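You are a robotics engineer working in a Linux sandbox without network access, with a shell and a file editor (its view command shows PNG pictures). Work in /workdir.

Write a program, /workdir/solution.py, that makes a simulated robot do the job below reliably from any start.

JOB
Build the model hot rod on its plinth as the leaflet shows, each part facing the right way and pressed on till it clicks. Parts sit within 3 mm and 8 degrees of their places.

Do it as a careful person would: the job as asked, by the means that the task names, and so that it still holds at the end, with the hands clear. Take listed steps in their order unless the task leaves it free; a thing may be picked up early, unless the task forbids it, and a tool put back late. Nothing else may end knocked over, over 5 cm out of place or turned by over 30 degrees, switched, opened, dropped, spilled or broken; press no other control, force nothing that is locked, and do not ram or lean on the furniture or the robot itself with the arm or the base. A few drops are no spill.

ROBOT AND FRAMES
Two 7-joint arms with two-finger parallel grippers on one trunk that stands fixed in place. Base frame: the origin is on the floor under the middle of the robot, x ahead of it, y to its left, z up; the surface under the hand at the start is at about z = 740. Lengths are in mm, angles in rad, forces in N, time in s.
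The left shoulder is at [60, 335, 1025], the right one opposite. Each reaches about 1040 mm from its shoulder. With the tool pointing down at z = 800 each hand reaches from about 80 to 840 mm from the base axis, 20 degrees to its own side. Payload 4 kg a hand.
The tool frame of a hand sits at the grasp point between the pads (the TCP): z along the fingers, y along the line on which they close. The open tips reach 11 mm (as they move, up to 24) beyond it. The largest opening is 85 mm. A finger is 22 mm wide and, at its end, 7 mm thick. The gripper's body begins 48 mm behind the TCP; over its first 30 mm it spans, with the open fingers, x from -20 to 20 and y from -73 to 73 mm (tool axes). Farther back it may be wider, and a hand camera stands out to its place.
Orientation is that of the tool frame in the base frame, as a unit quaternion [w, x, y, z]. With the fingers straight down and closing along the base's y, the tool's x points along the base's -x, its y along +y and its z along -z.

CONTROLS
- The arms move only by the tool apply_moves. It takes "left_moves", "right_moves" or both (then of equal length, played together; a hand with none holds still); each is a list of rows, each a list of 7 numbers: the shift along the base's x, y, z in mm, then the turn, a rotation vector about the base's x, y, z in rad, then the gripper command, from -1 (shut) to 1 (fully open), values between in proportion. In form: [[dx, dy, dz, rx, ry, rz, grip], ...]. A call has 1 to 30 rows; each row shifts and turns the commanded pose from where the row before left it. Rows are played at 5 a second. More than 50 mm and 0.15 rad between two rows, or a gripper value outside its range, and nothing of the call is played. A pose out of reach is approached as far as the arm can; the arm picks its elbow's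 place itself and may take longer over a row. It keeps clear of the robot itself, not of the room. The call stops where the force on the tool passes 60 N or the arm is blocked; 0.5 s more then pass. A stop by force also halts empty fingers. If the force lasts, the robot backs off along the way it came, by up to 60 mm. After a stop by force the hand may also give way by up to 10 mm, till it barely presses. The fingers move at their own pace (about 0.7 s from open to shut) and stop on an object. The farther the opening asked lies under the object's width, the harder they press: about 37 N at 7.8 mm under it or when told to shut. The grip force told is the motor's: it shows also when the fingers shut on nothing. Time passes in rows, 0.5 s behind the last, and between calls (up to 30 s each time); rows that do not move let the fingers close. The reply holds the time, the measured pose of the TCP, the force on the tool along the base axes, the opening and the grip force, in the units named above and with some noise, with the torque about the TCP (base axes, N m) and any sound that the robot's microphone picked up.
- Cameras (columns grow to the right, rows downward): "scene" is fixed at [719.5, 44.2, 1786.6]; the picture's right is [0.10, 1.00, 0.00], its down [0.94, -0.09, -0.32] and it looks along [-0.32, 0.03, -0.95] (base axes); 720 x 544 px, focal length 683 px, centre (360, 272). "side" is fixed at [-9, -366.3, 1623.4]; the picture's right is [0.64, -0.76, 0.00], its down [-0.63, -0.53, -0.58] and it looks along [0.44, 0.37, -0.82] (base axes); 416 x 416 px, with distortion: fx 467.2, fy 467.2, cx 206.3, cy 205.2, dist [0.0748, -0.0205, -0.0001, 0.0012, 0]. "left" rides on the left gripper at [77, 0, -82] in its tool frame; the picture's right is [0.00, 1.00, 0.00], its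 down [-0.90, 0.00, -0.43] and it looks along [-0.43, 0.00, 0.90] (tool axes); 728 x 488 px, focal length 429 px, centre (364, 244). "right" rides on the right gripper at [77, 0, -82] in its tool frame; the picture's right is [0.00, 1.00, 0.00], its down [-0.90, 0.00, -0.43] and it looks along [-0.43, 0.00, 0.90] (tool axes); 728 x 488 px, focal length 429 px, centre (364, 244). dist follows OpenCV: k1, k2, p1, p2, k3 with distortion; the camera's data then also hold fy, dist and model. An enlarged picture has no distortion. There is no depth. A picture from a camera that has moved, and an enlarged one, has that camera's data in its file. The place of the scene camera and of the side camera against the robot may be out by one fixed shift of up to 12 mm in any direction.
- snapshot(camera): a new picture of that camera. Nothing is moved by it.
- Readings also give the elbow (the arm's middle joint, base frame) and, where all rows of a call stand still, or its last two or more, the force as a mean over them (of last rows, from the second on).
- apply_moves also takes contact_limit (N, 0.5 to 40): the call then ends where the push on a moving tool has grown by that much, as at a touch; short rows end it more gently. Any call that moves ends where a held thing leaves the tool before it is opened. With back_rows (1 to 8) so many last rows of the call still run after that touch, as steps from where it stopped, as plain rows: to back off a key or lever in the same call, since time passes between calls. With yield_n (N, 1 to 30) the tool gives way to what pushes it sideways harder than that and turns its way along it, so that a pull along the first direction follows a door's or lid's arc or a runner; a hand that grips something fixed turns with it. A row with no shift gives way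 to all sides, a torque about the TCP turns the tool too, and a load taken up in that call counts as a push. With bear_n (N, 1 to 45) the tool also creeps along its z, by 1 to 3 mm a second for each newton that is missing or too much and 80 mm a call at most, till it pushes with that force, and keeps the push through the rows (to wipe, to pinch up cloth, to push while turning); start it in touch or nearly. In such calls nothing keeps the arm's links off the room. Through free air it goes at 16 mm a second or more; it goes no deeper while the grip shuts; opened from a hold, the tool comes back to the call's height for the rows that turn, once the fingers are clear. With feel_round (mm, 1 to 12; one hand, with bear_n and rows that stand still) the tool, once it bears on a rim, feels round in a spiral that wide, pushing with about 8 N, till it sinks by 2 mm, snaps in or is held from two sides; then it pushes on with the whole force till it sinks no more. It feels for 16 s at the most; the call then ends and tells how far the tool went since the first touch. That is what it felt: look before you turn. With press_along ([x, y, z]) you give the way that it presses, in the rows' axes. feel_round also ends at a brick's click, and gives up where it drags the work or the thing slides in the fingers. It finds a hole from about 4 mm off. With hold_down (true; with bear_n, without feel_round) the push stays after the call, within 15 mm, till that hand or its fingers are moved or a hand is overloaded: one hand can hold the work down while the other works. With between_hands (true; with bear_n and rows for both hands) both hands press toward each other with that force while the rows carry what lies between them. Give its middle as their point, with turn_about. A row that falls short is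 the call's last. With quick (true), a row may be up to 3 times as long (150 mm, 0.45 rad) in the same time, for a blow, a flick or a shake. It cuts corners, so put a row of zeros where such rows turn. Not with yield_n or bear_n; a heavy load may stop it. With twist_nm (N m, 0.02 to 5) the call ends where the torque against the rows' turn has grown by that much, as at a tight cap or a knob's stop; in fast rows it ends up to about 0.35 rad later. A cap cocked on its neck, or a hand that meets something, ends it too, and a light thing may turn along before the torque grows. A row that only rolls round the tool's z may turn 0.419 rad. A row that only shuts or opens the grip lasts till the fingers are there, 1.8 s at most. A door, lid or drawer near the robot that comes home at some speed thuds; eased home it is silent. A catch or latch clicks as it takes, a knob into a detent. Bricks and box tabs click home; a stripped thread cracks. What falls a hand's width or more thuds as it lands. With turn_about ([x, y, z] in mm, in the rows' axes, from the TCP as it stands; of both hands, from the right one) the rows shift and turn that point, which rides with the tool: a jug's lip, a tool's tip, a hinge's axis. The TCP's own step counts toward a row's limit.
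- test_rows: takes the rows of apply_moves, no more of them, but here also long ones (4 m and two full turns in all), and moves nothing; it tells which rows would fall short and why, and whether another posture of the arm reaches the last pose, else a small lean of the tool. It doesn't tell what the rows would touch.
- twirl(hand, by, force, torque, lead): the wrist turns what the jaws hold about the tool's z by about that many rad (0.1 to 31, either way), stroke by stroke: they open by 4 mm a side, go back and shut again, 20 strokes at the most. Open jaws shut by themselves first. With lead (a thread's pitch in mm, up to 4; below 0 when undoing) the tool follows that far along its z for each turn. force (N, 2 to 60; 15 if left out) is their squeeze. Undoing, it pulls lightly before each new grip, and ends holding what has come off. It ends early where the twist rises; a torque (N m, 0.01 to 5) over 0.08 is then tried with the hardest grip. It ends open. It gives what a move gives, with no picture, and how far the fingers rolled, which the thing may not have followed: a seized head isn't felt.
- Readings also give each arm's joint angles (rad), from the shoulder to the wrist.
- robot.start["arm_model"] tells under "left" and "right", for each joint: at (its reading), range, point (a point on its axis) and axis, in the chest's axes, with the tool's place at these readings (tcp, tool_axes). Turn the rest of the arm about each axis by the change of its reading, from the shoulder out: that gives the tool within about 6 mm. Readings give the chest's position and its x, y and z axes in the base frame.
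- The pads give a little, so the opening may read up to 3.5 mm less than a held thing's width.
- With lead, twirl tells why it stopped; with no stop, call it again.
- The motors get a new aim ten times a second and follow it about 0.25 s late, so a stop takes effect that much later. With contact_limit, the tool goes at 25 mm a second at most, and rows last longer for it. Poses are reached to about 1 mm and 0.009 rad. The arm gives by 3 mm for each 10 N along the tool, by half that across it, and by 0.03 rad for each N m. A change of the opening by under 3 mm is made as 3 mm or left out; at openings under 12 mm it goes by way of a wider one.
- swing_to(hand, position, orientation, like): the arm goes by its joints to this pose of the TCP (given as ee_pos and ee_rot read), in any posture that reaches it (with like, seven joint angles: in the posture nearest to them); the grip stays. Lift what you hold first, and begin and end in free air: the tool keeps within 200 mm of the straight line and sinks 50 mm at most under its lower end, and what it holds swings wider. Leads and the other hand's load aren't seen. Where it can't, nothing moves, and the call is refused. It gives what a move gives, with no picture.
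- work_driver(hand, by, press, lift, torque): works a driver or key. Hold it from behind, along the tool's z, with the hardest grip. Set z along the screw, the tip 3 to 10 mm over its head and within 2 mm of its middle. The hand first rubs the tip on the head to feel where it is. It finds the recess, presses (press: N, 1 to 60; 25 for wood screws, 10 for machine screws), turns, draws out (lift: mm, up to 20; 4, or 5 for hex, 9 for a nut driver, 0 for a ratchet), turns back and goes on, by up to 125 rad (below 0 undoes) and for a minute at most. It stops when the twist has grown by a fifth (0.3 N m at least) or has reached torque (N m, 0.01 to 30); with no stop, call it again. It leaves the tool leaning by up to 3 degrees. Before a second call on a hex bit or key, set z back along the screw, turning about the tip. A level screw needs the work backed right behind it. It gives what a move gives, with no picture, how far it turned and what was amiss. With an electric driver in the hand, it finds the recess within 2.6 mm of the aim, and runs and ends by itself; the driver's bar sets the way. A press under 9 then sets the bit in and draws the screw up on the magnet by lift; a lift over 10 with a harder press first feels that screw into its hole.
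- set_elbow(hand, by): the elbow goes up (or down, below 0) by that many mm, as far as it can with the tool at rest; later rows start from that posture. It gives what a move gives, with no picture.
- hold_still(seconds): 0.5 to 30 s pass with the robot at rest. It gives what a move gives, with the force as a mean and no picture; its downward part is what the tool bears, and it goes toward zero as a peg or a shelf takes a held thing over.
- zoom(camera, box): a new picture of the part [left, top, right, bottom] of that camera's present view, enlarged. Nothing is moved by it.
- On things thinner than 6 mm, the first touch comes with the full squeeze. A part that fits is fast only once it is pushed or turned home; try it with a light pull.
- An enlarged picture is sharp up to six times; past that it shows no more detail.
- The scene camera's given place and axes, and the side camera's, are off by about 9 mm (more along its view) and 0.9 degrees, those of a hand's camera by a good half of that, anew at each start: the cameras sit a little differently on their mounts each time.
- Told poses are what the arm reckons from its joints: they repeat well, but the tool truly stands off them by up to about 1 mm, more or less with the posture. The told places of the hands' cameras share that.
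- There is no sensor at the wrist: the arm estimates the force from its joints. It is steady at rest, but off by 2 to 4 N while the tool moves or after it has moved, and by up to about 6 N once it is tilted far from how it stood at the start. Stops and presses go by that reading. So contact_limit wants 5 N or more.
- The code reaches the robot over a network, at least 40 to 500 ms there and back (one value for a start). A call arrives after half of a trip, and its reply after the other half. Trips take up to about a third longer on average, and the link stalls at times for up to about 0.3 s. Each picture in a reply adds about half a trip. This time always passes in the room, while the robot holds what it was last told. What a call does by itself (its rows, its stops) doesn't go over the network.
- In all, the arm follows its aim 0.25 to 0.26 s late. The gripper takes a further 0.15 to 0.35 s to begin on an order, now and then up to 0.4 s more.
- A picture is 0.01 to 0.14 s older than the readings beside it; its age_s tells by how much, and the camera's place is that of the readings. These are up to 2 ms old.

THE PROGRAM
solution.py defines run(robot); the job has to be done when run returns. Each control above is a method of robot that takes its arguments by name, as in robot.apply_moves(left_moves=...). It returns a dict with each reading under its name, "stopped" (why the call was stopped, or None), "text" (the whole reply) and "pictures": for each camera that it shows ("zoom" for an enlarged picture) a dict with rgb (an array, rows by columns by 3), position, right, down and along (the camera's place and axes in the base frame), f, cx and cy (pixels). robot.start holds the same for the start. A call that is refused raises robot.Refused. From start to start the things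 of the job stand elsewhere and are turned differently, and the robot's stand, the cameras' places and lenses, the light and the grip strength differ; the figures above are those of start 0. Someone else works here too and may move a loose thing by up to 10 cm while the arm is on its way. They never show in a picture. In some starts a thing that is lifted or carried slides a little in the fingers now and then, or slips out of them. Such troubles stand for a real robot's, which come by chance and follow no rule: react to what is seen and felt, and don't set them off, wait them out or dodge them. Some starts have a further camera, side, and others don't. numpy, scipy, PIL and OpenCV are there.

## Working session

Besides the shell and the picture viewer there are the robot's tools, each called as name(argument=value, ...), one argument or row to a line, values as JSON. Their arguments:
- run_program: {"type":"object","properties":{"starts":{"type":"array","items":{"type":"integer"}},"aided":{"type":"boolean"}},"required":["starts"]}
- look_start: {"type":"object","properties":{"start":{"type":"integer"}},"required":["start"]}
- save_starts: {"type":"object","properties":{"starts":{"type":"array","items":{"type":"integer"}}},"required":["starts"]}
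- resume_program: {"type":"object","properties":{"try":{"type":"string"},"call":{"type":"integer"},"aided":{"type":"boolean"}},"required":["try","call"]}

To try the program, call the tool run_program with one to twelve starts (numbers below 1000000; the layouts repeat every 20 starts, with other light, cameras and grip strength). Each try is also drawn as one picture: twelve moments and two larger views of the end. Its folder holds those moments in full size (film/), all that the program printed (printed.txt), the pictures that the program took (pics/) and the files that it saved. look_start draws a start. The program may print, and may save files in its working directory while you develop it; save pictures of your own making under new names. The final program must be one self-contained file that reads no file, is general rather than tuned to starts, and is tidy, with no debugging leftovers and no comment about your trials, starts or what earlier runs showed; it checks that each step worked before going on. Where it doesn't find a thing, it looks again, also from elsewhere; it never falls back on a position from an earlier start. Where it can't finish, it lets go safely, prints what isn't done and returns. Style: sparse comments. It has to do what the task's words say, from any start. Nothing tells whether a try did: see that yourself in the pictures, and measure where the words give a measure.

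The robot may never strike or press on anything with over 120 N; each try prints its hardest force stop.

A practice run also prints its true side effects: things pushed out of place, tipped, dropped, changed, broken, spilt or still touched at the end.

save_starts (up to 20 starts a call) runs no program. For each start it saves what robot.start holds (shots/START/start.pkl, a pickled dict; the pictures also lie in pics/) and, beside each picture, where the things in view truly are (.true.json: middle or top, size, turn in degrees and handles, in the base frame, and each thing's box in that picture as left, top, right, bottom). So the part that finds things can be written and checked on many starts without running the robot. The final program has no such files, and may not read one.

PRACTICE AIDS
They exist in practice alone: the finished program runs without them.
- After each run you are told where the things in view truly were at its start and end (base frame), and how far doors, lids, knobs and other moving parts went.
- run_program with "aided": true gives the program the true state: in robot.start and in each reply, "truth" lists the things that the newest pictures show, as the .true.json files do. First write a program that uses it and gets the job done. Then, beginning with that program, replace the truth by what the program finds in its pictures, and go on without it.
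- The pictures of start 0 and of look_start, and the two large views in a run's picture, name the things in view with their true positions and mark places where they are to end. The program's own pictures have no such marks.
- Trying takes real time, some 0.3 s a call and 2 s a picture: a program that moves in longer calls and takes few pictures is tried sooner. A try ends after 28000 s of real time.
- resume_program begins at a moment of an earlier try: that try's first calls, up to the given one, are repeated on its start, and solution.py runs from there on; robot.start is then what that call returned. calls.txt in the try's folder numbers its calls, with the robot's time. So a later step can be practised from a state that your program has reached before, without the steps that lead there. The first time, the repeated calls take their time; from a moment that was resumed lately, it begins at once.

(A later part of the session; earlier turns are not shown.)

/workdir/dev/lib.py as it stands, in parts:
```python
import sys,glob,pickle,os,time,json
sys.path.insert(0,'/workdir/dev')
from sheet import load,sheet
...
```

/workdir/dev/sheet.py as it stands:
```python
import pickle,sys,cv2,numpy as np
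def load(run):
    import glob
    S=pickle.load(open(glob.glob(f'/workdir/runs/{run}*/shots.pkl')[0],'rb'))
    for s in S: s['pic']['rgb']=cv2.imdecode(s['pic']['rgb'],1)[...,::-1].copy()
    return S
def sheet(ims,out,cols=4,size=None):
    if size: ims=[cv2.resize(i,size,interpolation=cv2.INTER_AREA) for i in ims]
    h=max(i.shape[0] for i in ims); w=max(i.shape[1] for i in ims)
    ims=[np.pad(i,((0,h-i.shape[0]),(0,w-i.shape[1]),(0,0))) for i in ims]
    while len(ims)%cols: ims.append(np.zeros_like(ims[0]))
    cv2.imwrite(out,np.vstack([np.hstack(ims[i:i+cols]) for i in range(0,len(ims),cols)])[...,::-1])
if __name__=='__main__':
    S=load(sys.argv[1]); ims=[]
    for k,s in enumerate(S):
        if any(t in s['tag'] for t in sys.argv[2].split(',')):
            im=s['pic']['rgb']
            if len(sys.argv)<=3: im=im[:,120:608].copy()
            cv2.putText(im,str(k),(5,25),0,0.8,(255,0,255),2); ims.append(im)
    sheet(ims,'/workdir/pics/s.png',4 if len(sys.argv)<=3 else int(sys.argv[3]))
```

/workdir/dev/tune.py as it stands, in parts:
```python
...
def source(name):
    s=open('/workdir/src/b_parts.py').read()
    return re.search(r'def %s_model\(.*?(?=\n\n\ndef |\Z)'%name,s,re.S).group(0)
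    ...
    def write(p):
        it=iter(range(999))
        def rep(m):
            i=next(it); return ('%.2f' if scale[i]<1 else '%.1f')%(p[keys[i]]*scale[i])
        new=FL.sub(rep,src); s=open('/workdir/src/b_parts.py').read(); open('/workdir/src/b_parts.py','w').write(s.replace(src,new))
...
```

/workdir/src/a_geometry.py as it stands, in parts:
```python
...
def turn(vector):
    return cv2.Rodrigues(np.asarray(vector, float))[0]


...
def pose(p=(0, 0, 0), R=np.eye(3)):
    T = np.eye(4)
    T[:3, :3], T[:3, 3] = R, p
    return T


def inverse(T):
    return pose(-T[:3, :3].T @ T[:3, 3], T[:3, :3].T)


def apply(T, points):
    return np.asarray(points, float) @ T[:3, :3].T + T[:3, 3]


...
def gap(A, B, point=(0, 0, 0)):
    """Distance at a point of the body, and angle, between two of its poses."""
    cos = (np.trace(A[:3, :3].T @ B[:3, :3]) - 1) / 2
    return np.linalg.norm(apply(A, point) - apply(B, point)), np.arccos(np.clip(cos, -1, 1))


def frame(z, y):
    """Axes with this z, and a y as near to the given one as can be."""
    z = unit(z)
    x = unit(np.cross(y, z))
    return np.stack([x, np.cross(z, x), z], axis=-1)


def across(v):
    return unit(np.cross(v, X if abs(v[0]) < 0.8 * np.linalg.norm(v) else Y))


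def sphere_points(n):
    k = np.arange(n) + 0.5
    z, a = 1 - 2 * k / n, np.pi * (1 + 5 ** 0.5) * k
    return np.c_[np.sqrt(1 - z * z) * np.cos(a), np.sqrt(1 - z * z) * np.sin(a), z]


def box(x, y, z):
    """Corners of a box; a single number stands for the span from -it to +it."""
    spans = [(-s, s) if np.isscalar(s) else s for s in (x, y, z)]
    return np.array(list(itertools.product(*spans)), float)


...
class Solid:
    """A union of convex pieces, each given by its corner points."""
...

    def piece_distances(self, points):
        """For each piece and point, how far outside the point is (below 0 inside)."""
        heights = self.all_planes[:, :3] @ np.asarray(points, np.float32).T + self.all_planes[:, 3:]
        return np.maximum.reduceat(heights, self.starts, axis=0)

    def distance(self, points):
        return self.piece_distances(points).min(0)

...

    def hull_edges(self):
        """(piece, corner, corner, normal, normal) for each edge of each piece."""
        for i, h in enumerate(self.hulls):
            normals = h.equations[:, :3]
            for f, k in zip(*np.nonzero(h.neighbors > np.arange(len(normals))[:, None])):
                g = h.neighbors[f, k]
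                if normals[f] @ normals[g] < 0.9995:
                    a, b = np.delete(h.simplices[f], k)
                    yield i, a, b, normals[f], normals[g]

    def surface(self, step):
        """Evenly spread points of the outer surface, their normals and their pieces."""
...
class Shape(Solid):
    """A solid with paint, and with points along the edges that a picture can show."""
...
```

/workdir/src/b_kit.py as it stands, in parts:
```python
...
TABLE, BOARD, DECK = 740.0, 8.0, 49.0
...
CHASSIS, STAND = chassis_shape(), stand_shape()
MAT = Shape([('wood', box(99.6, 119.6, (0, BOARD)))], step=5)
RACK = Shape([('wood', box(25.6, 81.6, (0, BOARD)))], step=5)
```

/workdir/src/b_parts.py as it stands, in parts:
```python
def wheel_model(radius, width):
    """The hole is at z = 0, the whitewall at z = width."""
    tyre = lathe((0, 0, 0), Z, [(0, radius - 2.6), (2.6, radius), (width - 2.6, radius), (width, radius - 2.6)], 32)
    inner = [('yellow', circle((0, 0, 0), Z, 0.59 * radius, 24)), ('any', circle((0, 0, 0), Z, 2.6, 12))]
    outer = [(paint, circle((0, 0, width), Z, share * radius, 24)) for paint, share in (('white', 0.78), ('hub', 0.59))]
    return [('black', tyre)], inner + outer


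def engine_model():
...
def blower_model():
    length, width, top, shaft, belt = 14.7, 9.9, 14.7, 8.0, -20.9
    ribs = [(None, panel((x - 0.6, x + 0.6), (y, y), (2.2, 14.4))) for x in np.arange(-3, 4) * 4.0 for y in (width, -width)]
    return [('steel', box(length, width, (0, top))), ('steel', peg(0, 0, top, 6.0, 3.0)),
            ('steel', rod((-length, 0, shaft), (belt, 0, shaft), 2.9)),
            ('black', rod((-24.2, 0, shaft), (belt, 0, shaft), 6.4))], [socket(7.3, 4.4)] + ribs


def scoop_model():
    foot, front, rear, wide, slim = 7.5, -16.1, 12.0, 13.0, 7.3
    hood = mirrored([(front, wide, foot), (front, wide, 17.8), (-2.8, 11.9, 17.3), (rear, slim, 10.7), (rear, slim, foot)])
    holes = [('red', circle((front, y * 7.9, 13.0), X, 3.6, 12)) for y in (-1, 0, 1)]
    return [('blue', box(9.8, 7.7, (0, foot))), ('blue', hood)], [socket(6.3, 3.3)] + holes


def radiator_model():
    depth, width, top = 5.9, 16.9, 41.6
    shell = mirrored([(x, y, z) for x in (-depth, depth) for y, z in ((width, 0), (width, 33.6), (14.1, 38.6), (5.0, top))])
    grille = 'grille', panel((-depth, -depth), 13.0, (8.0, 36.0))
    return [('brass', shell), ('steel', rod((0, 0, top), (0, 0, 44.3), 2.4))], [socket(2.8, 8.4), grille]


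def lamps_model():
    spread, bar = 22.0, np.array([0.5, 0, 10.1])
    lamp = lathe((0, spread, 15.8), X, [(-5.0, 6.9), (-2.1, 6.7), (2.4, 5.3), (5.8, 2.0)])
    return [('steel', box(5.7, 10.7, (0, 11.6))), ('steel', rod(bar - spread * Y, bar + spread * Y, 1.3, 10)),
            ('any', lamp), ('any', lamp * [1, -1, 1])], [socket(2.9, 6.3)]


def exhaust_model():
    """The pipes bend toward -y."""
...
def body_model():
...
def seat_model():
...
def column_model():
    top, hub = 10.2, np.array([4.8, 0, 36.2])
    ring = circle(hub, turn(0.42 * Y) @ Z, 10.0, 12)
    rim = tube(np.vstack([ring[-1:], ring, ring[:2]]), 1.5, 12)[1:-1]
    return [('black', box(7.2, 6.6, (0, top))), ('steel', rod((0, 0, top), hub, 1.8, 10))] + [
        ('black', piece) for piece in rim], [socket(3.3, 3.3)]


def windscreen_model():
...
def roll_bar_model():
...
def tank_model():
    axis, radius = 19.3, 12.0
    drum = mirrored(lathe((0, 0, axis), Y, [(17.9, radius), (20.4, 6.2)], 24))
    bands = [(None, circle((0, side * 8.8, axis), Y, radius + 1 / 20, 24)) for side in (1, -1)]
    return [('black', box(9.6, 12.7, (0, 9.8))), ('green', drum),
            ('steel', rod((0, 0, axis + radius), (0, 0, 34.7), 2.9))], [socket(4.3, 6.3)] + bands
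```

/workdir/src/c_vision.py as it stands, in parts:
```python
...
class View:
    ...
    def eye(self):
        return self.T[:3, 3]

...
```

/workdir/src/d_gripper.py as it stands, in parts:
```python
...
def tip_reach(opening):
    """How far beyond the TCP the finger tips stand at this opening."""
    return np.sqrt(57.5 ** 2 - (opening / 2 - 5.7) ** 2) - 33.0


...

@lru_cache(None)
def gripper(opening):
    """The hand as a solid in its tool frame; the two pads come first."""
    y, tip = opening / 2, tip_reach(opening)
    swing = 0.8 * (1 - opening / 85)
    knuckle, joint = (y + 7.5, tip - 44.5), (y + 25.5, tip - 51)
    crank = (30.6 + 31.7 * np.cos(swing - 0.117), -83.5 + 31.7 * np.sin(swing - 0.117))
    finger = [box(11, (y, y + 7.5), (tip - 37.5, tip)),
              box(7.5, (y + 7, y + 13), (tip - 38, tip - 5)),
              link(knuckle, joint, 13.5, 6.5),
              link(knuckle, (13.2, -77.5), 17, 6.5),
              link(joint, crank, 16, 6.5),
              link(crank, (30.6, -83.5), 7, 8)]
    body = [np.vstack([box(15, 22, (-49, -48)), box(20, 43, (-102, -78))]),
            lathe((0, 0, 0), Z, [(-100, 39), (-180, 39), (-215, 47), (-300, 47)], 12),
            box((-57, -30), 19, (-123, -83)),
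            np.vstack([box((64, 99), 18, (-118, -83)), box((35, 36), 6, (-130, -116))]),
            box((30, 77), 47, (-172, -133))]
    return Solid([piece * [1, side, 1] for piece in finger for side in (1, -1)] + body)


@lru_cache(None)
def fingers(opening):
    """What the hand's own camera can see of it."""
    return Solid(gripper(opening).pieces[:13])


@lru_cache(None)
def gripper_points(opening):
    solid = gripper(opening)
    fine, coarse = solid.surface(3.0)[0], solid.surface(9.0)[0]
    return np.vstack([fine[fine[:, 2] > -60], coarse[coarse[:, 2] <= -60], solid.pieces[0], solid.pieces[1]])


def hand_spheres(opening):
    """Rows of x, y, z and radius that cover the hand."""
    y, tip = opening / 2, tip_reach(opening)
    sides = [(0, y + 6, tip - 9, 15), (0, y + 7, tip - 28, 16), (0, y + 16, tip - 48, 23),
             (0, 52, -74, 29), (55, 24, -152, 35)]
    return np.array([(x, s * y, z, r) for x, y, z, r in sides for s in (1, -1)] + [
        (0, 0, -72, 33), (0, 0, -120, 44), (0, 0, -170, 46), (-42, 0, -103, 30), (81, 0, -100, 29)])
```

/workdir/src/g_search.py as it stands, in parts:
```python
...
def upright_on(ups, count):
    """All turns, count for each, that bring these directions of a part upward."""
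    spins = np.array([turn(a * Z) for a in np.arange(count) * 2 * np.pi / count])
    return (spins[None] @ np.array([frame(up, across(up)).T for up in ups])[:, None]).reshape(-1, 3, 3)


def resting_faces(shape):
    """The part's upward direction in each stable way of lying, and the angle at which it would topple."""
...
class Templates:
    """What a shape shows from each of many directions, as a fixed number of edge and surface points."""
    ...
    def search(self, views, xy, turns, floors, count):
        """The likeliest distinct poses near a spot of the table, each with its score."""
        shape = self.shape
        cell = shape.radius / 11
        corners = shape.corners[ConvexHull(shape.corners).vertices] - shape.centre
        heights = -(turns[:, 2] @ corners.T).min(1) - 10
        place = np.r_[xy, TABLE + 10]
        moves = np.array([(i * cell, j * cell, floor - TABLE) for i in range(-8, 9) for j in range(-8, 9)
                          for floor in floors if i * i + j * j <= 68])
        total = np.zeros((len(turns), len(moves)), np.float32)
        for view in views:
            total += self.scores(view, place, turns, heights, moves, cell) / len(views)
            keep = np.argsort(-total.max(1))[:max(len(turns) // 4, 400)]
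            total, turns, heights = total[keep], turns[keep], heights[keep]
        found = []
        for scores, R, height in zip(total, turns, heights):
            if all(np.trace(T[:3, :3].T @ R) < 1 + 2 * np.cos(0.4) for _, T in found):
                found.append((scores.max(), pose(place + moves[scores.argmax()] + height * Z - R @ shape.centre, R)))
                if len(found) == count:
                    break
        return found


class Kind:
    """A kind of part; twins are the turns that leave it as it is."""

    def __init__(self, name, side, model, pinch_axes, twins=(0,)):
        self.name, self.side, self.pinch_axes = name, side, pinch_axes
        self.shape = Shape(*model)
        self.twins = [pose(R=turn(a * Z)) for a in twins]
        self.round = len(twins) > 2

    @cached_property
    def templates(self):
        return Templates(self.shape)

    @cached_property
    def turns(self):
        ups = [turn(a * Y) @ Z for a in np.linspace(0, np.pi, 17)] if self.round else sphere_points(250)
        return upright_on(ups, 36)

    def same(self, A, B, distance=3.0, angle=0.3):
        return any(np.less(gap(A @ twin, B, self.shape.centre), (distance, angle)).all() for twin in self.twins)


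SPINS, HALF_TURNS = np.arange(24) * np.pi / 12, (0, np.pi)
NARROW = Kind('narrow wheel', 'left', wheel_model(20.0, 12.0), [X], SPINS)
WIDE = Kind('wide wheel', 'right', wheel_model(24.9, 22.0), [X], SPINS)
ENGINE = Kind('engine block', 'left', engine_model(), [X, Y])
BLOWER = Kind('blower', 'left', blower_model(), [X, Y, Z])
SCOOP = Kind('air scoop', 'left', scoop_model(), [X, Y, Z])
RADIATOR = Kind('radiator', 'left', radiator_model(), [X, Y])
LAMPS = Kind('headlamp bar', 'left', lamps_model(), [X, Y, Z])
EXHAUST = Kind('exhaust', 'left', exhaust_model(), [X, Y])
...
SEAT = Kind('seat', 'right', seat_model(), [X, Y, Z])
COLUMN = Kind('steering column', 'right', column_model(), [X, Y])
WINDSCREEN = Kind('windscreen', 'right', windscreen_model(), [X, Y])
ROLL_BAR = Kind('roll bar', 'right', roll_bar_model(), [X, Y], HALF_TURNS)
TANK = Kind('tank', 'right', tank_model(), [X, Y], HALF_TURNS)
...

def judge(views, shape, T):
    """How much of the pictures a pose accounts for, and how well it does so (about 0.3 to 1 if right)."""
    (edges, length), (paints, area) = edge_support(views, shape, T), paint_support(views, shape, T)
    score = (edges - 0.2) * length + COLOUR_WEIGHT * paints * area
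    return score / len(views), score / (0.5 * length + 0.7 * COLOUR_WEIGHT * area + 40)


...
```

```bash
cd /workdir; python3 - <<'E'
s=open('/workdir/src/g_search.py').read()
a=s.index("class Kind:"); b=s.index("def judge(")
s=s[:a]+s[b:]
open('/workdir/src/g_search.py','w').write(s)
s=open('/workdir/src/a_geometry.py').read()
s+='''

class Assembly(Shape):
    """Shapes, each in its place, as one."""

    def __init__(self, placed):
        Solid.__init__(self, [apply(T, piece) for shape, T in placed for piece in shape.pieces])
        self.edge_points = np.vstack([apply(T, shape.edge_points) for shape, T in placed])
        self.tangents = np.vstack([shape.tangents @ T[:3, :3].T for shape, T in placed])
        self.faces = [np.vstack([shape.faces[k] @ T[:3, :3].T for shape, T in placed]) for k in (0, 1)]
        self.crease = np.concatenate([shape.crease for shape, _ in placed])
        self.lengths = np.concatenate([shape.lengths for shape, _ in placed])
'''
s=s.replace('''    def hull_edges(self):''','''    def spans(self, points, way):
        """Where the lines through the points along a way first enter and last leave the solid."""
        first, last = np.full(len(points), np.inf), np.full(len(points), -np.inf)
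        for planes in self.planes:
            slope = planes[:, :3] @ way + 1e-9
            t = -(points @ planes[:, :3].T + planes[:, 3]) / slope
            enter, leave = t[:, slope < 0].max(1), t[:, slope > 0].min(1)
            hit = enter < leave
            first[hit], last[hit] = np.minimum(first, enter)[hit], np.maximum(last, leave)[hit]
        return first, last

    def hull_edges(self):''')
open('/workdir/src/a_geometry.py','w').write(s)
E
cat > src/h_grasps.py <<'E'


# ---------------------------------------------------------------- ways to hold a part

HALF_ROLL = pose(R=turn(np.pi * Z))
STEEPEST, REGRASP = 1.17, 3.0


def pinches(shape, axis):
    """Sound pinches along an axis, each as (tool pose on the part, width, middle of contact, its spread)."""
    u = across(axis)
    steps = np.arange(-np.ceil(shape.radius), shape.radius) + 0.5
    cells = (steps[:, None, None] * u + steps[:, None] * np.cross(axis, u)).reshape(-1, 3)
    cells += shape.centre - axis * (shape.centre @ axis)
    low, high = shape.spans(cells, axis)
    cells, low, high = (values[low < high] for values in (cells, low, high))
    found = []
    for angle in np.arange(24) * np.pi / 12:
        R = frame(turn(angle * axis) @ u, axis)
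        x, _, z = (cells @ R).T
        sides = np.arange(-8, 9) * 4.0 + (x.min() + x.max()) / 2
        sides, tips = (v.reshape(-1, 1) for v in np.meshgrid(sides, np.arange(z.min() + 5, z.max() + 8, 2.5)))

        def faces(side_margin, tip_margin):
            under = (abs(x - sides) < 11 + side_margin) & (z < tips + tip_margin)
            return np.where(under, low, 99).min(1), np.where(under, high, -99).max(1)

        (bottom, top), (outer_bottom, outer_top) = faces(-2, -4), faces(1.5, 1.5)
        contact = (abs(x - sides) < 11) & (z < tips) & (low < bottom[:, None] + 0.6) & (high > top[:, None] - 0.6)
        sound = (outer_top - top < 0.15) & (bottom - outer_bottom < 0.15) & (contact.sum(1) > 8)
        sound &= ~((abs(x - sides) < 20) & (z < tips - 40)).any(1) & (top - bottom < 76)
        for k in np.flatnonzero(sound):
            width, level, touched = top[k] - bottom[k], (top[k] + bottom[k]) / 2, cells[contact[k]]
            found.append((pose(R @ (sides[k, 0], level, tips[k, 0] - tip_reach(width)), R), width,
                          touched.mean(0) + level * axis, np.sqrt(touched.var(0).sum())))
    return found


def tilt_of(tools):
    return np.arccos(np.clip(-tools[..., 2, 2], -1, 1))


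class Grasps:
    """All pinches on a kind of part, what speaks against each, and how they turn it over on the table."""

    def __init__(self, kind):
        found = [pinch for axis in kind.pinch_axes for pinch in pinches(kind.shape, axis)]
        found += [(G @ HALF_ROLL, *rest) for G, *rest in found]
        self.tools, self.widths, middles, spreads = (np.array(v) for v in zip(*found))
        on_pad = np.einsum('nji,nj->ni', self.tools[:, :3, :3], middles - self.tools[:, :3, 3])
        self.costs = (5 / (spreads + 0.5) + 8 / (tip_reach(self.widths) - on_pad[:, 2] + 2) + 0.06 * abs(on_pad[:, 0])
                      + 0.03 * np.linalg.norm(middles - kind.shape.centre, axis=1))
        axes = self.tools[:, :3, 1]
        lever = np.linalg.norm(np.cross(middles * [1, 1, 0], axes), axis=1)
        self.push_costs = 0.4 * lever / (spreads + 1) + 99 * (abs(axes[:, 2]) > 0.3)
        hands = {w: gripper(w).corners[ConvexHull(gripper(w).corners).vertices] for w in set(self.widths.round())}
        size = max(map(len, hands.values()))
        self.corners = np.array([apply(G, np.resize(hands[w], (size, 3)))
                                 for G, w in zip(self.tools, self.widths.round())], np.float32)
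        self.rests = [resting(kind.shape, up) for up, topple in resting_faces(kind.shape) if topple > 0.17]
        self.on_rests = np.array([self.floor_costs(T, 0) for T in self.rests])
        direct = self.costs + self.mount_costs(pose(R=turn(np.pi / 2 * Y) if kind.round else np.eye(3)))
        self.to_go = np.full(len(self.rests), 99.0)
        for _ in range(5):
            onward = (self.on_rests + self.to_go[:, None]).min(0) + self.costs + REGRASP
            self.next_costs = self.on_rests + np.minimum(direct, onward)
            self.to_go = self.next_costs.min(1)

    def floor_costs(self, T, floor):
        """What speaks against each grasp when the part lies at T on a floor of this height."""
        tilt = tilt_of(T @ self.tools)
        room = (self.corners @ T[2, :3]).min(1) + T[2, 3] - floor
        return np.where((tilt < STEEPEST) & (room > 1.2), tilt ** 2 + 2 / np.maximum(room, 1), np.inf)

    def mount_costs(self, T):
        tilt = tilt_of(T @ self.tools)
        return np.where(tilt < 0.9, 25 * tilt ** 2 + self.push_costs, np.inf)


def resting(shape, up):
    """The pose of a shape that lies at the origin with this direction upward."""
    R = frame(up, across(up)).T
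    return pose(-R @ shape.centre * [1, 1, 0] - Z * (shape.corners @ up).min(), R)


def hand_room(tool, opening, things):
    """The least distance between the gripper and the things; boards count as further off, as the hand may skim them."""
    opening = round(min(opening, 85))
    points, room = apply(tool, gripper_points(opening)), 15.0
    for shape, T in things:
        back = inverse(T)
        local = apply(back, points)
        near = ((local > shape.low - room) & (local < shape.high + room)).all(1)
        if near.any():
            apart = shape.distance(local[near]).min()
            if shape in (MAT, RACK):
                apart = 3 * apart - 2
            elif apart < room + 2:
                apart = min(apart, gripper(opening).distance(apply(inverse(back @ tool), shape.edge_points)).min())
            room = min(room, apart)
    return room


class Kind:
    """A kind of part; twins are the turns about its socket that leave it as it is."""

    def __init__(self, name, side, model, pinch_axes, twins=(0,)):
        self.name, self.side, self.pinch_axes = name, side, pinch_axes
        self.shape = Shape(*model)
        self.twins = [pose(R=turn(a * Z)) for a in twins]
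        self.round = len(twins) > 2

    @cached_property
    def templates(self):
        return Templates(self.shape)

    @cached_property
    def grasps(self):
        return Grasps(self)

    @cached_property
    def turns(self):
        ups = [turn(a * Y) @ Z for a in np.linspace(0, np.pi, 17)] if self.round else sphere_points(250)
        return upright_on(ups, 36)

    def same(self, A, B, distance=3.0, angle=0.3):
        return any(np.less(gap(A @ twin, B, self.shape.centre), (distance, angle)).all() for twin in self.twins)


SPINS, HALF_TURNS = np.arange(24) * np.pi / 12, (0, np.pi)
NARROW = Kind('narrow wheel', 'left', wheel_model(20.0, 12.0), [Y], SPINS)
WIDE = Kind('wide wheel', 'right', wheel_model(24.9, 22.0), [Y], SPINS)
ENGINE = Kind('engine block', 'left', engine_model(), [X, Y])
BLOWER = Kind('blower', 'left', blower_model(), [X, Y, Z])
SCOOP = Kind('air scoop', 'left', scoop_model(), [X, Y, Z])
RADIATOR = Kind('radiator', 'left', radiator_model(), [X, Y])
LAMPS = Kind('headlamp bar', 'left', lamps_model(), [X, Y, Z])
EXHAUST = Kind('exhaust', 'left', exhaust_model(), [X, Y])
BODY = Kind('body', 'right', body_model(), [X, Y])
SEAT = Kind('seat', 'right', seat_model(), [turn(0.05 * Y) @ X, Y, Z])
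COLUMN = Kind('steering column', 'right', column_model(), [X, Y])
WINDSCREEN = Kind('windscreen', 'right', windscreen_model(), [X, Y])
ROLL_BAR = Kind('roll bar', 'right', roll_bar_model(), [X, Y], HALF_TURNS)
TANK = Kind('tank', 'right', tank_model(), [X, Y], HALF_TURNS)
EASIEST_FIRST = [BODY, ENGINE, SCOOP, RADIATOR, TANK, ROLL_BAR, WIDE, NARROW, EXHAUST, SEAT, BLOWER, WINDSCREEN,
                 LAMPS, COLUMN]

ENGINE_TOP, BLOWER_TOP, FLOOR, DASH = DECK + 29.9, DECK + 29.9 + 14.7, DECK + 8.7, DECK + 30.4
LEAFLET = [(kind, pose((x, side * y, z), frame(side * Y, X)))
           for kind, (x, y, z) in ((NARROW, FRONT_AXLE), (WIDE, REAR_AXLE)) for side in (1, -1)] + [
    (ENGINE, pose((-48, 0, DECK))),
    (EXHAUST, pose((-48, -31, DECK))), (EXHAUST, pose((-48, 31, DECK)) @ HALF_ROLL),
    (BLOWER, pose((-48, 0, ENGINE_TOP))), (SCOOP, pose((-48, 0, BLOWER_TOP))),
    (RADIATOR, pose((-87, 0, DECK))), (LAMPS, pose((-104, 0, DECK))),
    (BODY, pose((26, 0, DECK))),
    (COLUMN, pose((10, -12.6, FLOOR))), (SEAT, pose((41.4, -12.6, FLOOR))), (SEAT, pose((41.4, 12.6, FLOOR))),
    (WINDSCREEN, pose((-6, 0, DASH))),
    (TANK, pose((97, 0, DECK))), (ROLL_BAR, pose((73, 0, DECK)))]
E
cat > /tmp/g1.py <<'E'
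import sys; sys.path.insert(0,'/workdir/dev')
from lib import *
car=[(CHASSIS,np.eye(4))]; seen=set()
for kind,M in LEAFLET:
    t0=time.time(); g=kind.grasps; t1=time.time()
    c=g.costs+g.mount_costs(M); out=[]; n=0; best=99
    for k in np.argsort(c)[:300]:
        if c[k]>best: break
        n+=1
        r=min(hand_room(M@g.tools[k],g.widths[k]+w,car) for w in (0,8))
        if r>1.2: out.append((c[k]+4/r,k,r)); best=min(best,c[k]+4/r)
    out.sort()
    if kind not in seen: print('==',kind.name,len(g.tools),'%.1fs'%(t1-t0),' '.join(f'{T[2,:3].round(1)}:{t:.0f}' for T,t in zip(g.rests,g.to_go)).replace('  ',' ')[:330])
    seen.add(kind)
    for s,k,r in out[:1]:
        G=g.tools[k]; print('    cost %.1f room %.1f w %.1f'%(s,r,g.widths[k]),'tip',(G[:3,3]+tip_reach(g.widths[k])*G[:3,2]).round(1),'z',G[:3,2].round(2),'y',G[:3,1].round(1),n,'%.1fs'%(time.time()-t1))
    if not out: print('    NONE')
    car.append((kind.shape,M))
E
python3 /tmp/g1.py
```

```text
== narrow wheel 2236 0.1s [ 0. 0. -1.]:12 [-0. -0. 1.]:12
    cost 3.2 room 6.1 w 39.7 tip [-15.5  -0.   18. ] z [-1.  0. -0.] y [0. 1. 0.] 104 1.0s
    cost 3.2 room 6.1 w 39.7 tip [15.5 -0.  18. ] z [1. 0. 0.] y [-0.  1.  0.] 104 0.9s
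== wide wheel 2756 0.3s [ 0. 0. -1.]:11 [-0. -0. 1.]:11
    cost 1.6 room 10.4 w 49.7 tip [-15.5  -0.   11. ] z [-1.  0. -0.] y [0. 1. 0.] 16 0.2s
    cost 1.6 room 10.4 w 49.7 tip [15.5 -0.  11. ] z [1. 0. 0.] y [-0.  1.  0.] 16 0.1s
== engine block 8718 0.6s [-0. -0.9 0.3]:6 [0. 0.9 0.3]:6 [-0. -0. 1.]:2 [ 0.9 0. -0.4]:8
    cost 2.1 room 8.9 w 39.5 tip [-0.6 -0.  14. ] z [ 0.  0. -1.] y [0. 1. 0.] 106 1.0s
== exhaust 6828 0.3s [-0.  1.  0.1]:11 [0. 0. 1.]:2 [-0. -1. -0.2]:11
    cost 3.0 room 6.0 w 31.1 tip [-0.  -9.2 12.5] z [ 0. -0. -1.] y [1. 0. 0.] 54 0.6s
    cost 3.0 room 6.0 w 31.1 tip [-0.  -9.2 12.5] z [ 0. -0. -1.] y [1. 0. 0.] 54 0.5s
== blower 13280 0.6s [0. 0. 1.]:2 [ 0. -1. 0.]:11 [0. 1. 0.]:11 [-1. 0. 0.]:10 [-0.  0.5 -0.8]:18 [-0. -0.5 -0.8]:18 [ 1. -0. -0.]:9
    cost 3.2 room 5.6 w 19.8 tip [-0.8 -0.   9.4] z [ 0.  0. -1.] y [0. 1. 0.] 202 0.9s
== air scoop 8420 0.3s [-0.4 -0. -0.9]:133 [-0.2 1.  0.1]:12 [-0.2 -1.  0.1]:12 [-0. 0. 1.]:3 [0.8 0. 0.6]:7
    cost 3.1 room 4.9 w 28.1 tip [-2.1 -0.   4.9] z [ 0. -0. -1.] y [1. 0. 0.] 46 0.3s
== radiator 15202 0.7s [ 1. -0. 0.]:9 [-1. -0. -0.]:9 [-0. -0. 1.]:1 [ 0. -1. 0.]:7 [ 0. 1. -0.]:7
    cost 1.8 room 5.7 w 33.8 tip [ 0.  -0.   8.6] z [ 0.  0. -1.] y [0. 1. 0.] 144 1.9s
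== headlamp bar 7834 0.4s [-1. 0. 0.]:13 [ 1. -0. -0.]:12 [-0. 0. 1.]:3
    cost 5.2 room 5.1 w 57.7 tip [-12.   -0.    9.4] z [ 0.  0. -1.] y [0. 1. 0.] 300 4.8s
== body 19388 1.7s [0. 0. 1.]:1 [-0. 0. -1.]:13 [ 0. -1. 0.]:7 [-0. 1. 0.]:7 [-1. 0. 0.]:8 [1. 0. 0.]:8
    cost 1.6 room 5.9 w 57.4 tip [ 0.2 -0.  -7.3] z [ 0.  0. -1.] y [0. 1. 0.] 142 2.2s
== steering column 5530 0.3s [-0. -1.  0.1]:12 [0. 1. 0.1]:12 [-1.  0.  0.2]:7 [ 1. 0. -0.]:12 [-0. 0. 1.]:13
    NONE
== seat 19344 0.9s [-0. 1. 0.]:9 [-0. -1. -0.]:9 [-1. -0. 0.]:9 [ 0.8 0. -0.6]:125 [-0. -0. 1.]:2
    cost 3.4 room 6.6 w 8.6 tip [14.   0.  32.6] z [-0.05 -0.   -1.  ] y [-1. -0.  0.] 300 3.0s
    cost 3.6 room 3.5 w 8.6 tip [13.9  0.  30.1] z [-0.05 -0.   -1.  ] y [ 1. -0. -0.] 300 3.2s
== windscreen 8360 0.7s [-1. -0. 0.]:12 [ 0.9 -0. -0.4]:134 [0. 0. 1.]:2
    cost 2.4 room 5.6 w 50.8 tip [-3.6 -0.   5.6] z [ 0.  0. -1.] y [0. 1. 0.] 102 1.3s
== tank 9358 0.7s [-1. -0.  0.1]:9 [ 1. -0.  0.1]:9 [-0. -0. 1.]:2
    cost 2.8 room 4.0 w 23.9 tip [-0.  -0.  13.8] z [ 0. -0. -1.] y [1. 0. 0.] 270 6.0s
== roll bar 15092 1.1s [ 1.  0. -0.1]:13 [-1. -0. -0.1]:13 [0. 0. 1.]:1 [-0. 1. -0.]:7 [ 0. -1. -0.]:7
    cost 3.2 room 3.7 w 44.9 tip [ 8.  -0.  31.1] z [ 0.  0. -1.] y [0. 1. 0.] 300 4.1s
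```

```bash
cd /workdir; python3 - <<'E'
s=open('/workdir/src/h_grasps.py').read()
a=s.index("class Grasps:"); b=s.index("class Kind:")
s=s[:a]+'''@lru_cache(None)
def swept_hand(width):
    """The space that the gripper needs to close on a thing of this width, and points on its surface."""
    opening = min(width + SPARE, 85)
    pad = box(11, (width / 2, opening / 2 + 7.5), (tip_reach(opening) - 37.5, tip_reach(width)))
    solid = Solid([pad, pad * [1, -1, 1]] + gripper(opening).pieces[2:])
    fine, coarse = solid.surface(3.0)[0], solid.surface(9.0)[0]
    return solid, np.vstack([fine[fine[:, 2] > -40], coarse[coarse[:, 2] <= -40], *solid.pieces[:2]])


def tightest(tool, width, things):
    """The least room between the gripper and the things, with a point and its distance that prove it."""
    solid, points = swept_hand(round(width))
    points = apply(tool, points)
    found = (ROOMY, np.zeros(3), ROOMY)
    for shape, T in things:
        local = apply(inverse(T), points)
        near = np.flatnonzero(((local > shape.low - ROOMY) & (local < shape.high + ROOMY)).all(1))
        if not len(near):
            continue
        apart = shape.distance(local[near])
        if shape in (MAT, RACK):
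            apart = np.where(apart > 1.2, 3 * apart, apart)
        if apart.min() < found[0]:
            found = (apart.min(), points[near[apart.argmin()]], max(apart.min(), 0))
        if shape not in (MAT, RACK) and apart.min() < found[0] + 4:
            theirs = apply(T, shape.edge_points)
            apart = solid.distance(apply(inverse(tool), theirs))
            if apart.min() < found[0]:
                found = (apart.min(), theirs[apart.argmin()], 0)
    return found


def floor_cost(tools, width, floor):
    """What speaks against each of these tool poses over a floor of this height."""
    solid = swept_hand(round(width))[0]
    tilt, room = tilt_of(tools), (tools[:, 2, :3] @ solid.outermost.T).min(1) + tools[:, 2, 3] - floor
    return np.where((tilt < STEEPEST) & (room > 1.2), tilt ** 2 + 2 / np.maximum(room, 1), np.inf)


def room_cost(room):
    return np.where(room > 1.2, 5 / np.maximum(room, 1), np.inf)


def resting(shape, up):
    """The pose of a shape that lies at the origin with this direction upward."""
    R = frame(up, across(up)).T
    return pose(-R @ shape.centre * [1, 1, 0] - Z * (shape.corners @ up).min(), R)


class Grasps:
    """All pinches on a kind of part, what speaks against each, and how they turn it over on the table."""

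    def __init__(self, kind):
        found = [pinch for axis in kind.pinch_axes for pinch in pinches(kind.shape, axis)]
        found += [(G @ HALF_ROLL, *rest) for G, *rest in found]
        self.tools, self.widths, middles, spreads = (np.array(v) for v in zip(*found))
        self.by_width = [(w, np.flatnonzero(self.widths.round() == w)) for w in np.unique(self.widths.round())]
        self.family = np.unique(self.tools[:, :3, :3].round(3) + 0.0, axis=0, return_inverse=True)[1].ravel()
        on_pad = np.einsum('nji,nj->ni', self.tools[:, :3, :3], middles - self.tools[:, :3, 3])
        self.costs = (5 / (np.minimum(spreads, 7) + 0.5) + 8 / (tip_reach(self.widths) - on_pad[:, 2] + 2).clip(0, 14)
                      + 0.06 * abs(on_pad[:, 0]) + 0.03 * np.linalg.norm(middles - kind.shape.centre, axis=1))
        axes = self.tools[:, :3, 1]
        lever = np.linalg.norm(np.cross(middles * [1, 1, 0], axes), axis=1)
        self.push_costs = np.where(abs(axes[:, 2]) < 0.3, 0.4 * lever / (spreads + 1), np.inf)
        self.rests = [resting(kind.shape, up) for up, topple in resting_faces(kind.shape) if topple > 0.11]
        self.on_rests = np.array([self.floor_costs(T, 0) for T in self.rests])
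        direct = self.mount_costs(pose(R=turn(-np.pi / 2 * Y) if kind.round else np.eye(3)))
        self.to_go = np.full(len(self.rests), 99.0)
        for _ in range(5):
            self.onward = self.on_rests + self.to_go[:, None] + REGRASP
            self.next_costs = self.on_rests + self.costs + np.minimum(direct, self.onward.min(0))
            self.to_go = self.next_costs.min(1)

    def floor_costs(self, T, floor):
        costs = np.empty(len(self.tools))
        for width, k in self.by_width:
            costs[k] = floor_cost(T @ self.tools[k], width, floor)
        return costs

    def mount_costs(self, T):
        tilt = tilt_of(T @ self.tools)
        return np.where(tilt < 0.9, 25 * tilt ** 2 + self.push_costs, np.inf)


class Rooms:
    """Upper bounds on the room that each grasp has at one pose of the part, made exact on demand."""

    def __init__(self, grasps, T, things, wanted):
        self.grasps, self.tools, self.things = grasps, T @ grasps.tools, things
        self.bounds = np.where(wanted, ROOMY, 0)
        self.exact = ~wanted

    def settle(self, k):
        """Works out grasp k, and what follows for the others; tells whether that was known already."""
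        if self.exact[k]:
            return True
        room, point, apart = tightest(self.tools[k], self.grasps.widths[k], self.things)
        for width, j in self.grasps.by_width:
            j = j[(self.bounds[j] > max(apart, 1.2)) & ~self.exact[j]]
            if len(j):
                local = np.einsum('nji,nj->ni', self.tools[j, :3, :3], point - self.tools[j, :3, 3])
                self.bounds[j] = np.minimum(self.bounds[j], swept_hand(round(width))[0].distance(local).clip(0) + apart)
        self.bounds[k], self.exact[k] = room, True
        return False


'''+s[b:]
s=s.replace("STEEPEST, REGRASP = 1.17, 3.0","STEEPEST, REGRASP, SPARE, ROOMY = 1.26, 3.0, 9, 12.0")
s=s.replace("for angle in np.arange(24) * np.pi / 12:\n        R = frame","for angle in np.arange(48) * np.pi / 24:\n        R = frame")
s=s.replace("contact.sum(1) > 8","contact.sum(1) > 5")
s=s.replace("frame(side * Y, X)","frame(side * Y, side * X)")
open('/workdir/src/h_grasps.py','w').write(s)
s=open('/workdir/src/a_geometry.py').read()
s=s.replace('''    def piece_distances(self, points):''','''    @cached_property
    def outermost(self):
        return self.corners[ConvexHull(self.corners).vertices]

    def piece_distances(self, points):''')
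open('/workdir/src/a_geometry.py','w').write(s)
s=open('/workdir/src/g_search.py').read()
s=s.replace("corners = shape.corners[ConvexHull(shape.corners).vertices] - shape.centre","corners = shape.outermost - shape.centre")
open('/workdir/src/g_search.py','w').write(s)
s=open('/workdir/src/b_parts.py').read()
s=s.replace("turn(0.42 * Y) @ Z, 10.0, 12)","turn(0.42 * Y) @ Z, 10.0, 16)")
open('/workdir/src/b_parts.py','w').write(s)
s=open('/workdir/src/d_gripper.py').read()
a=s.index("@lru_cache(None)\ndef gripper_points"); b=s.index("def hand_spheres")
open('/workdir/src/d_gripper.py','w').write(s[:a]+s[b:])
E
cat > /tmp/g1.py <<'E'
import sys; sys.path.insert(0,'/workdir/dev')
from lib import *
car=[(CHASSIS,np.eye(4))]; seen=set()
for kind,M in LEAFLET:
    t0=time.time(); g=kind.grasps; t1=time.time()
    c=g.costs+g.mount_costs(M); R=Rooms(g,M,car,np.isfinite(c)); n=0
    while True:
        t=c+room_cost(R.bounds); k=t.argmin(); n+=1
        if R.settle(k): break
    if kind not in seen: print('==',kind.name,len(g.tools),len(g.by_width),'%.1fs'%(t1-t0),' '.join(f'{T[2,:3].round(1)}:{t:.0f}' for T,t in zip(g.rests,g.to_go)).replace('  ',' ')[:330])
    seen.add(kind); G=g.tools[k]
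    print('    cost %.1f room %.1f w %.1f'%(t[k],R.bounds[k],g.widths[k]),'tip',(G[:3,3]+tip_reach(g.widths[k])*G[:3,2]).round(1),'z',G[:3,2].round(2),'y',G[:3,1].round(1),n,'%.1fs'%(time.time()-t1))
    car.append((kind.shape,M))
E
python3 /tmp/g1.py
```

```text
== narrow wheel 4504 1 0.3s [ 0. 0. -1.]:9 [-0. -0. 1.]:9
    cost 3.5 room 6.1 w 39.7 tip [-13.  -0.  18.] z [-1.  0. -0.] y [0. 1. 0.] 3 0.0s
    cost 3.5 room 6.1 w 39.7 tip [-13.  -0.  18.] z [-1.  0. -0.] y [0. 1. 0.] 3 0.0s
== wide wheel 5460 1 0.6s [ 0. 0. -1.]:8 [-0. -0. 1.]:8
    cost 1.8 room 10.4 w 49.7 tip [-13.  -0.  11.] z [-1.  0. -0.] y [0. 1. 0.] 2 0.0s
    cost 1.8 room 10.4 w 49.7 tip [-13.  -0.  11.] z [-1.  0. -0.] y [0. 1. 0.] 2 0.0s
== engine block 17560 4 1.3s [-0. -0.9 0.3]:4 [0. 0.9 0.3]:4 [-0. -0. 1.]:2 [-0. -0.3 -1. ]:12 [-0.  0.3 -1. ]:12 [ 0.9 0. -0.4]:9 [ 0. 0. -1.]:12
    cost 2.2 room 8.9 w 39.5 tip [-0.6 -0.  14. ] z [ 0.  0. -1.] y [0. 1. 0.] 3 0.0s
== exhaust 13764 3 0.7s [-0.  1.  0.1]:7 [0. 0. 1.]:2 [-0. -1. -0.2]:11 [ 1.  0. -0.1]:10 [-1.  0. -0.1]:10
    cost 3.3 room 5.1 w 31.1 tip [-0.  -9.2 12.5] z [ 0. -0. -1.] y [1. 0. 0.] 5 0.0s
    cost 3.3 room 5.1 w 31.1 tip [-0.  -9.2 12.5] z [ 0. -0. -1.] y [1. 0. 0.] 5 0.0s
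== blower 27122 5 1.1s [0. 0. 1.]:2 [ 0. -1. 0.]:9 [0. 1. 0.]:9 [-1. 0. 0.]:7 [-0.  0.5 -0.8]:16 [-0. -0.5 -0.8]:16 [ 0. -0. -1.]:14 [ 1. -0. -0.]:7
    cost 3.4 room 5.8 w 19.8 tip [-0.8 -0.   9.4] z [ 0.  0. -1.] y [0. 1. 0.] 7 0.0s
== air scoop 17384 7 0.8s [-0.4 -0. -0.9]:14 [-0.2 1.  0.1]:8 [-0.2 -1.  0.1]:8 [-0. 0. 1.]:3 [ 1. -0. 0.]:14 [0.8 0. 0.6]:7 [-1. -0.  0.3]:5
    cost 3.4 room 4.9 w 28.1 tip [-2.1 -0.   4.9] z [ 0. -0. -1.] y [1. 0. 0.] 5 0.0s
== radiator 30706 2 1.3s [ 1. -0. 0.]:9 [-1. -0. -0.]:9 [-0. -0. 1.]:1 [ 0. -1. 0.]:7 [ 0. 1. -0.]:7 [ 0.  0.4 -0.9]:13 [ 0. -0.4 -0.9]:13
    cost 2.0 room 6.8 w 33.8 tip [ 0.  -0.  11.1] z [ 0.  0. -1.] y [0. 1. 0.] 5 0.1s
== headlamp bar 16048 6 1.1s [-1. 0. 0.]:11 [ 1. -0. -0.]:12 [-0. 0. 1.]:3
    cost 5.3 room 5.1 w 57.7 tip [-12.   -0.    9.4] z [ 0.  0. -1.] y [0. 1. 0.] 11 0.1s
== body 38764 2 3.1s [0. 0. 1.]:2 [-0. 0. -1.]:13 [ 0. -1. 0.]:7 [-0. 1. 0.]:7 [-1. 0. 0.]:7 [1. 0. 0.]:7
    cost 1.9 room 10.8 w 57.4 tip [ 0.2 -0.  10.2] z [ 0.  0. -1.] y [0. 1. 0.] 4 0.0s
== steering column 14130 3 0.6s [-0. -1.  0.1]:9 [0. 1. 0.1]:9 [-1.  0.  0.2]:7 [ 1. 0. -0.]:10 [-0. 0. 1.]:4 [-0.4 -0. -0.9]:14
    cost 5.3 room 6.6 w 22.9 tip [ 4.1 -0.  28.9] z [ 0.  0. -1.] y [0. 1. 0.] 5 0.0s
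== seat 38880 5 1.8s [-0. 1. 0.]:8 [-0. -1. -0.]:8 [-1. -0. 0.]:7 [ 0.8 0. -0.6]:125 [-0. -0. 1.]:2
    cost 3.5 room 6.6 w 8.6 tip [14.   0.  32.6] z [-0.05 -0.   -1.  ] y [ 1. -0. -0.] 6 0.1s
    cost 3.8 room 6.5 w 8.6 tip [14.   4.  32.6] z [-0.05 -0.   -1.  ] y [-1. -0.  0.] 7 0.1s
== windscreen 16956 2 1.2s [-1. -0. 0.]:9 [ 0.9 -0. -0.4]:21 [0. 0. 1.]:2
    cost 2.7 room 5.5 w 50.8 tip [-3.6 -0.   5.6] z [ 0.  0. -1.] y [0. 1. 0.] 5 0.0s
== tank 18624 4 1.1s [-1. -0.  0.1]:6 [ 1. -0.  0.1]:6 [-0. -0. 1.]:2 [ 0. -1. 0.]:7 [-0. 1. -0.]:7 [-0. -0. -1.]:14
    cost 3.2 room 3.5 w 23.9 tip [-0.  -0.  13.8] z [ 0. -0. -1.] y [1. 0. 0.] 9 0.1s
== roll bar 30184 4 1.5s [ 1.  0. -0.1]:13 [-1. -0. -0.1]:13 [0. 0. 1.]:2 [-0. 1. -0.]:8 [ 0. -1. -0.]:8
    cost 3.4 room 4.3 w 44.9 tip [ 8.  -0.  33.6] z [ 0.  0. -1.] y [0. 1. 0.] 12 0.1s
```

```bash
cd /workdir; python3 - <<'E'
import json,glob,collections
D=collections.defaultdict(list)
for st in range(20):
    T={}
    for j in glob.glob(f'shots/{st}/pics/*.true.json'):
        for t in json.load(open(j))['things']: T[(t['name'],tuple(t['centre']))]=t
    for t in T.values(): D[t['name']].append(t.get('tilt',0))
for k,v in D.items():
    if max(v)>0: print(k,sorted(int(x) for x in v))
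E
cat > /tmp/g2.py <<'E'
import sys; sys.path.insert(0,'/workdir/dev')
from lib import *
for kind in (WINDSCREEN,SEAT,SCOOP,LAMPS,COLUMN,EXHAUST):
    print(kind.name,[(u.round(2).tolist(),round(np.degrees(t))) for u,t in resting_faces(kind.shape)])
g=WINDSCREEN.grasps
for i in (1,2):
    ok=np.isfinite(g.on_rests[i]); print(i,sorted(set((round(np.degrees(np.arctan2(G[0,2],-G[2,2]))),int(np.sign(G[1,1]))) for G in g.tools[ok] if abs(G[1,1])>.9)))
E
python3 /tmp/g2.py
```

```text
narrow wheel [90, 90, 90, 90, 90, 90, 90, 90, 90, 90, 90, 90, 90, 90, 90, 90, 90, 90, 90, 90, 90, 90, 90, 90, 90, 90, 90, 90, 90, 90, 90, 90, 90, 90, 90, 90, 90, 90, 90, 90]
wide wheel [90, 90, 90, 90, 90, 90, 90, 90, 90, 90, 90, 90, 90, 90, 90, 90, 90, 90, 90, 90, 90, 90, 90, 90, 90, 90, 90, 90, 90, 90, 90, 90, 90, 90, 90, 90, 90, 90, 90, 90]
ribbed blower [0, 0, 0, 0, 0, 0, 0, 0, 0, 0, 0, 0, 0, 0, 0, 16, 25, 29, 90, 90]
air scoop [0, 0, 0, 0, 0, 0, 0, 0, 0, 0, 0, 24, 30, 53, 53, 53, 90, 90, 90, 157]
radiator [83, 90, 90, 90, 90, 90, 90, 90, 90, 90, 90, 90, 90, 90, 90, 90, 90, 93, 97, 99]
headlamp bar [70, 80, 80, 90, 90, 90, 90, 90, 90, 90, 90, 90, 90, 90, 90, 90, 90, 90, 90, 94]
exhaust stack [0, 0, 0, 0, 0, 0, 0, 0, 0, 0, 0, 0, 0, 102, 102, 102, 102, 102, 102, 102, 102, 102, 102, 102, 102, 102, 102, 102, 102, 102, 102, 102, 102, 102, 102, 102, 102, 102, 122, 125]
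car body [0, 0, 0, 0, 0, 0, 0, 0, 0, 0, 0, 0, 0, 0, 0, 0, 0, 0, 7, 9]
bucket seat [73, 73, 79, 90, 90, 90, 90, 90, 90, 90, 90, 90, 90, 90, 90, 90, 90, 90, 90, 90, 90, 90, 90, 90, 90, 90, 90, 90, 90, 90, 90, 90, 90, 90, 90, 90, 90, 90, 90, 90]
steering column [70, 76, 76, 80, 80, 80, 80, 83, 83, 83, 83, 83, 83, 83, 83, 83, 83, 83, 97, 97]
windscreen [([-1.0, -0.0, 0.02], 56), ([0.93, -0.0, -0.38], 29), ([0.0, 0.0, 1.0], 32), ([-0.01, 1.0, 0.0], 2), ([-0.01, -1.0, 0.0], 2)]
seat [([-0.0, 1.0, 0.0], 43), ([-0.0, -1.0, -0.0], 43), ([-1.0, -0.0, 0.04], 47), ([0.81, 0.0, -0.59], 38), ([-0.0, -0.0, 1.0], 31)]
air scoop [([-0.41, -0.0, -0.91], 19), ([-0.17, 0.98, 0.12], 22), ([-0.17, -0.98, 0.12], 22), ([-0.04, -0.0, -1.0], 3), ([-0.0, 0.0, 1.0], 34), ([1.0, -0.0, 0.0], 9), ([0.77, 0.0, 0.64], 16), ([-0.0, -0.82, 0.58], 6), ([-0.0, 0.82, 0.58], 6), ([-0.96, -0.0, 0.28], 9), ([-1.0, -0.0, -0.0], 4)]
headlamp bar [([-1.0, 0.0, 0.01], 52), ([1.0, -0.0, -0.0], 17), ([-0.0, 0.0, 1.0], 28)]
steering column [([-0.0, -0.99, 0.13], 29), ([0.0, 0.99, 0.13], 29), ([-0.97, 0.0, 0.25], 27), ([1.0, 0.0, -0.04], 12), ([-0.0, 0.0, 1.0], 28), ([-0.41, -0.0, -0.91], 8)]
exhaust [([-0.0, 0.99, 0.13], 56), ([0.0, 0.0, 1.0], 27), ([-0.0, -0.99, -0.17], 21), ([1.0, 0.0, -0.07], 8), ([-1.0, 0.0, -0.07], 8)]
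1 [(-180, 1), (-172, 1), (-165, 1), (-158, -1), (-158, 1), (-150, -1), (-150, 1), (-142, -1), (-142, 1), (-135, -1), (-135, 1), (-128, -1), (-128, 1), (-120, -1), (-120, 1), (-112, -1), (-112, 1), (-105, -1), (-105, 1), (-98, -1), (-98, 1), (-90, -1), (-90, 1), (-82, -1), (-82, 1), (-75, -1), (-75, 1), (-68, -1), (-68, 1), (-60, -1), (-60, 1), (-53, -1), (-45, -1)]
2 [(-68, 1), (-60, 1), (-53, -1), (-53, 1), (-45, -1), (-45, 1), (-38, -1), (-38, 1), (-30, -1), (-30, 1), (-23, -1), (-23, 1), (-15, -1), (-15, 1), (-7, -1), (-7, 1), (0, -1), (0, 1), (8, -1), (8, 1), (15, -1), (15, 1), (22, -1), (22, 1), (30, -1), (30, 1), (38, -1), (38, 1), (45, -1), (45, 1), (53, -1), (53, 1), (60, -1), (68, -1)]
```

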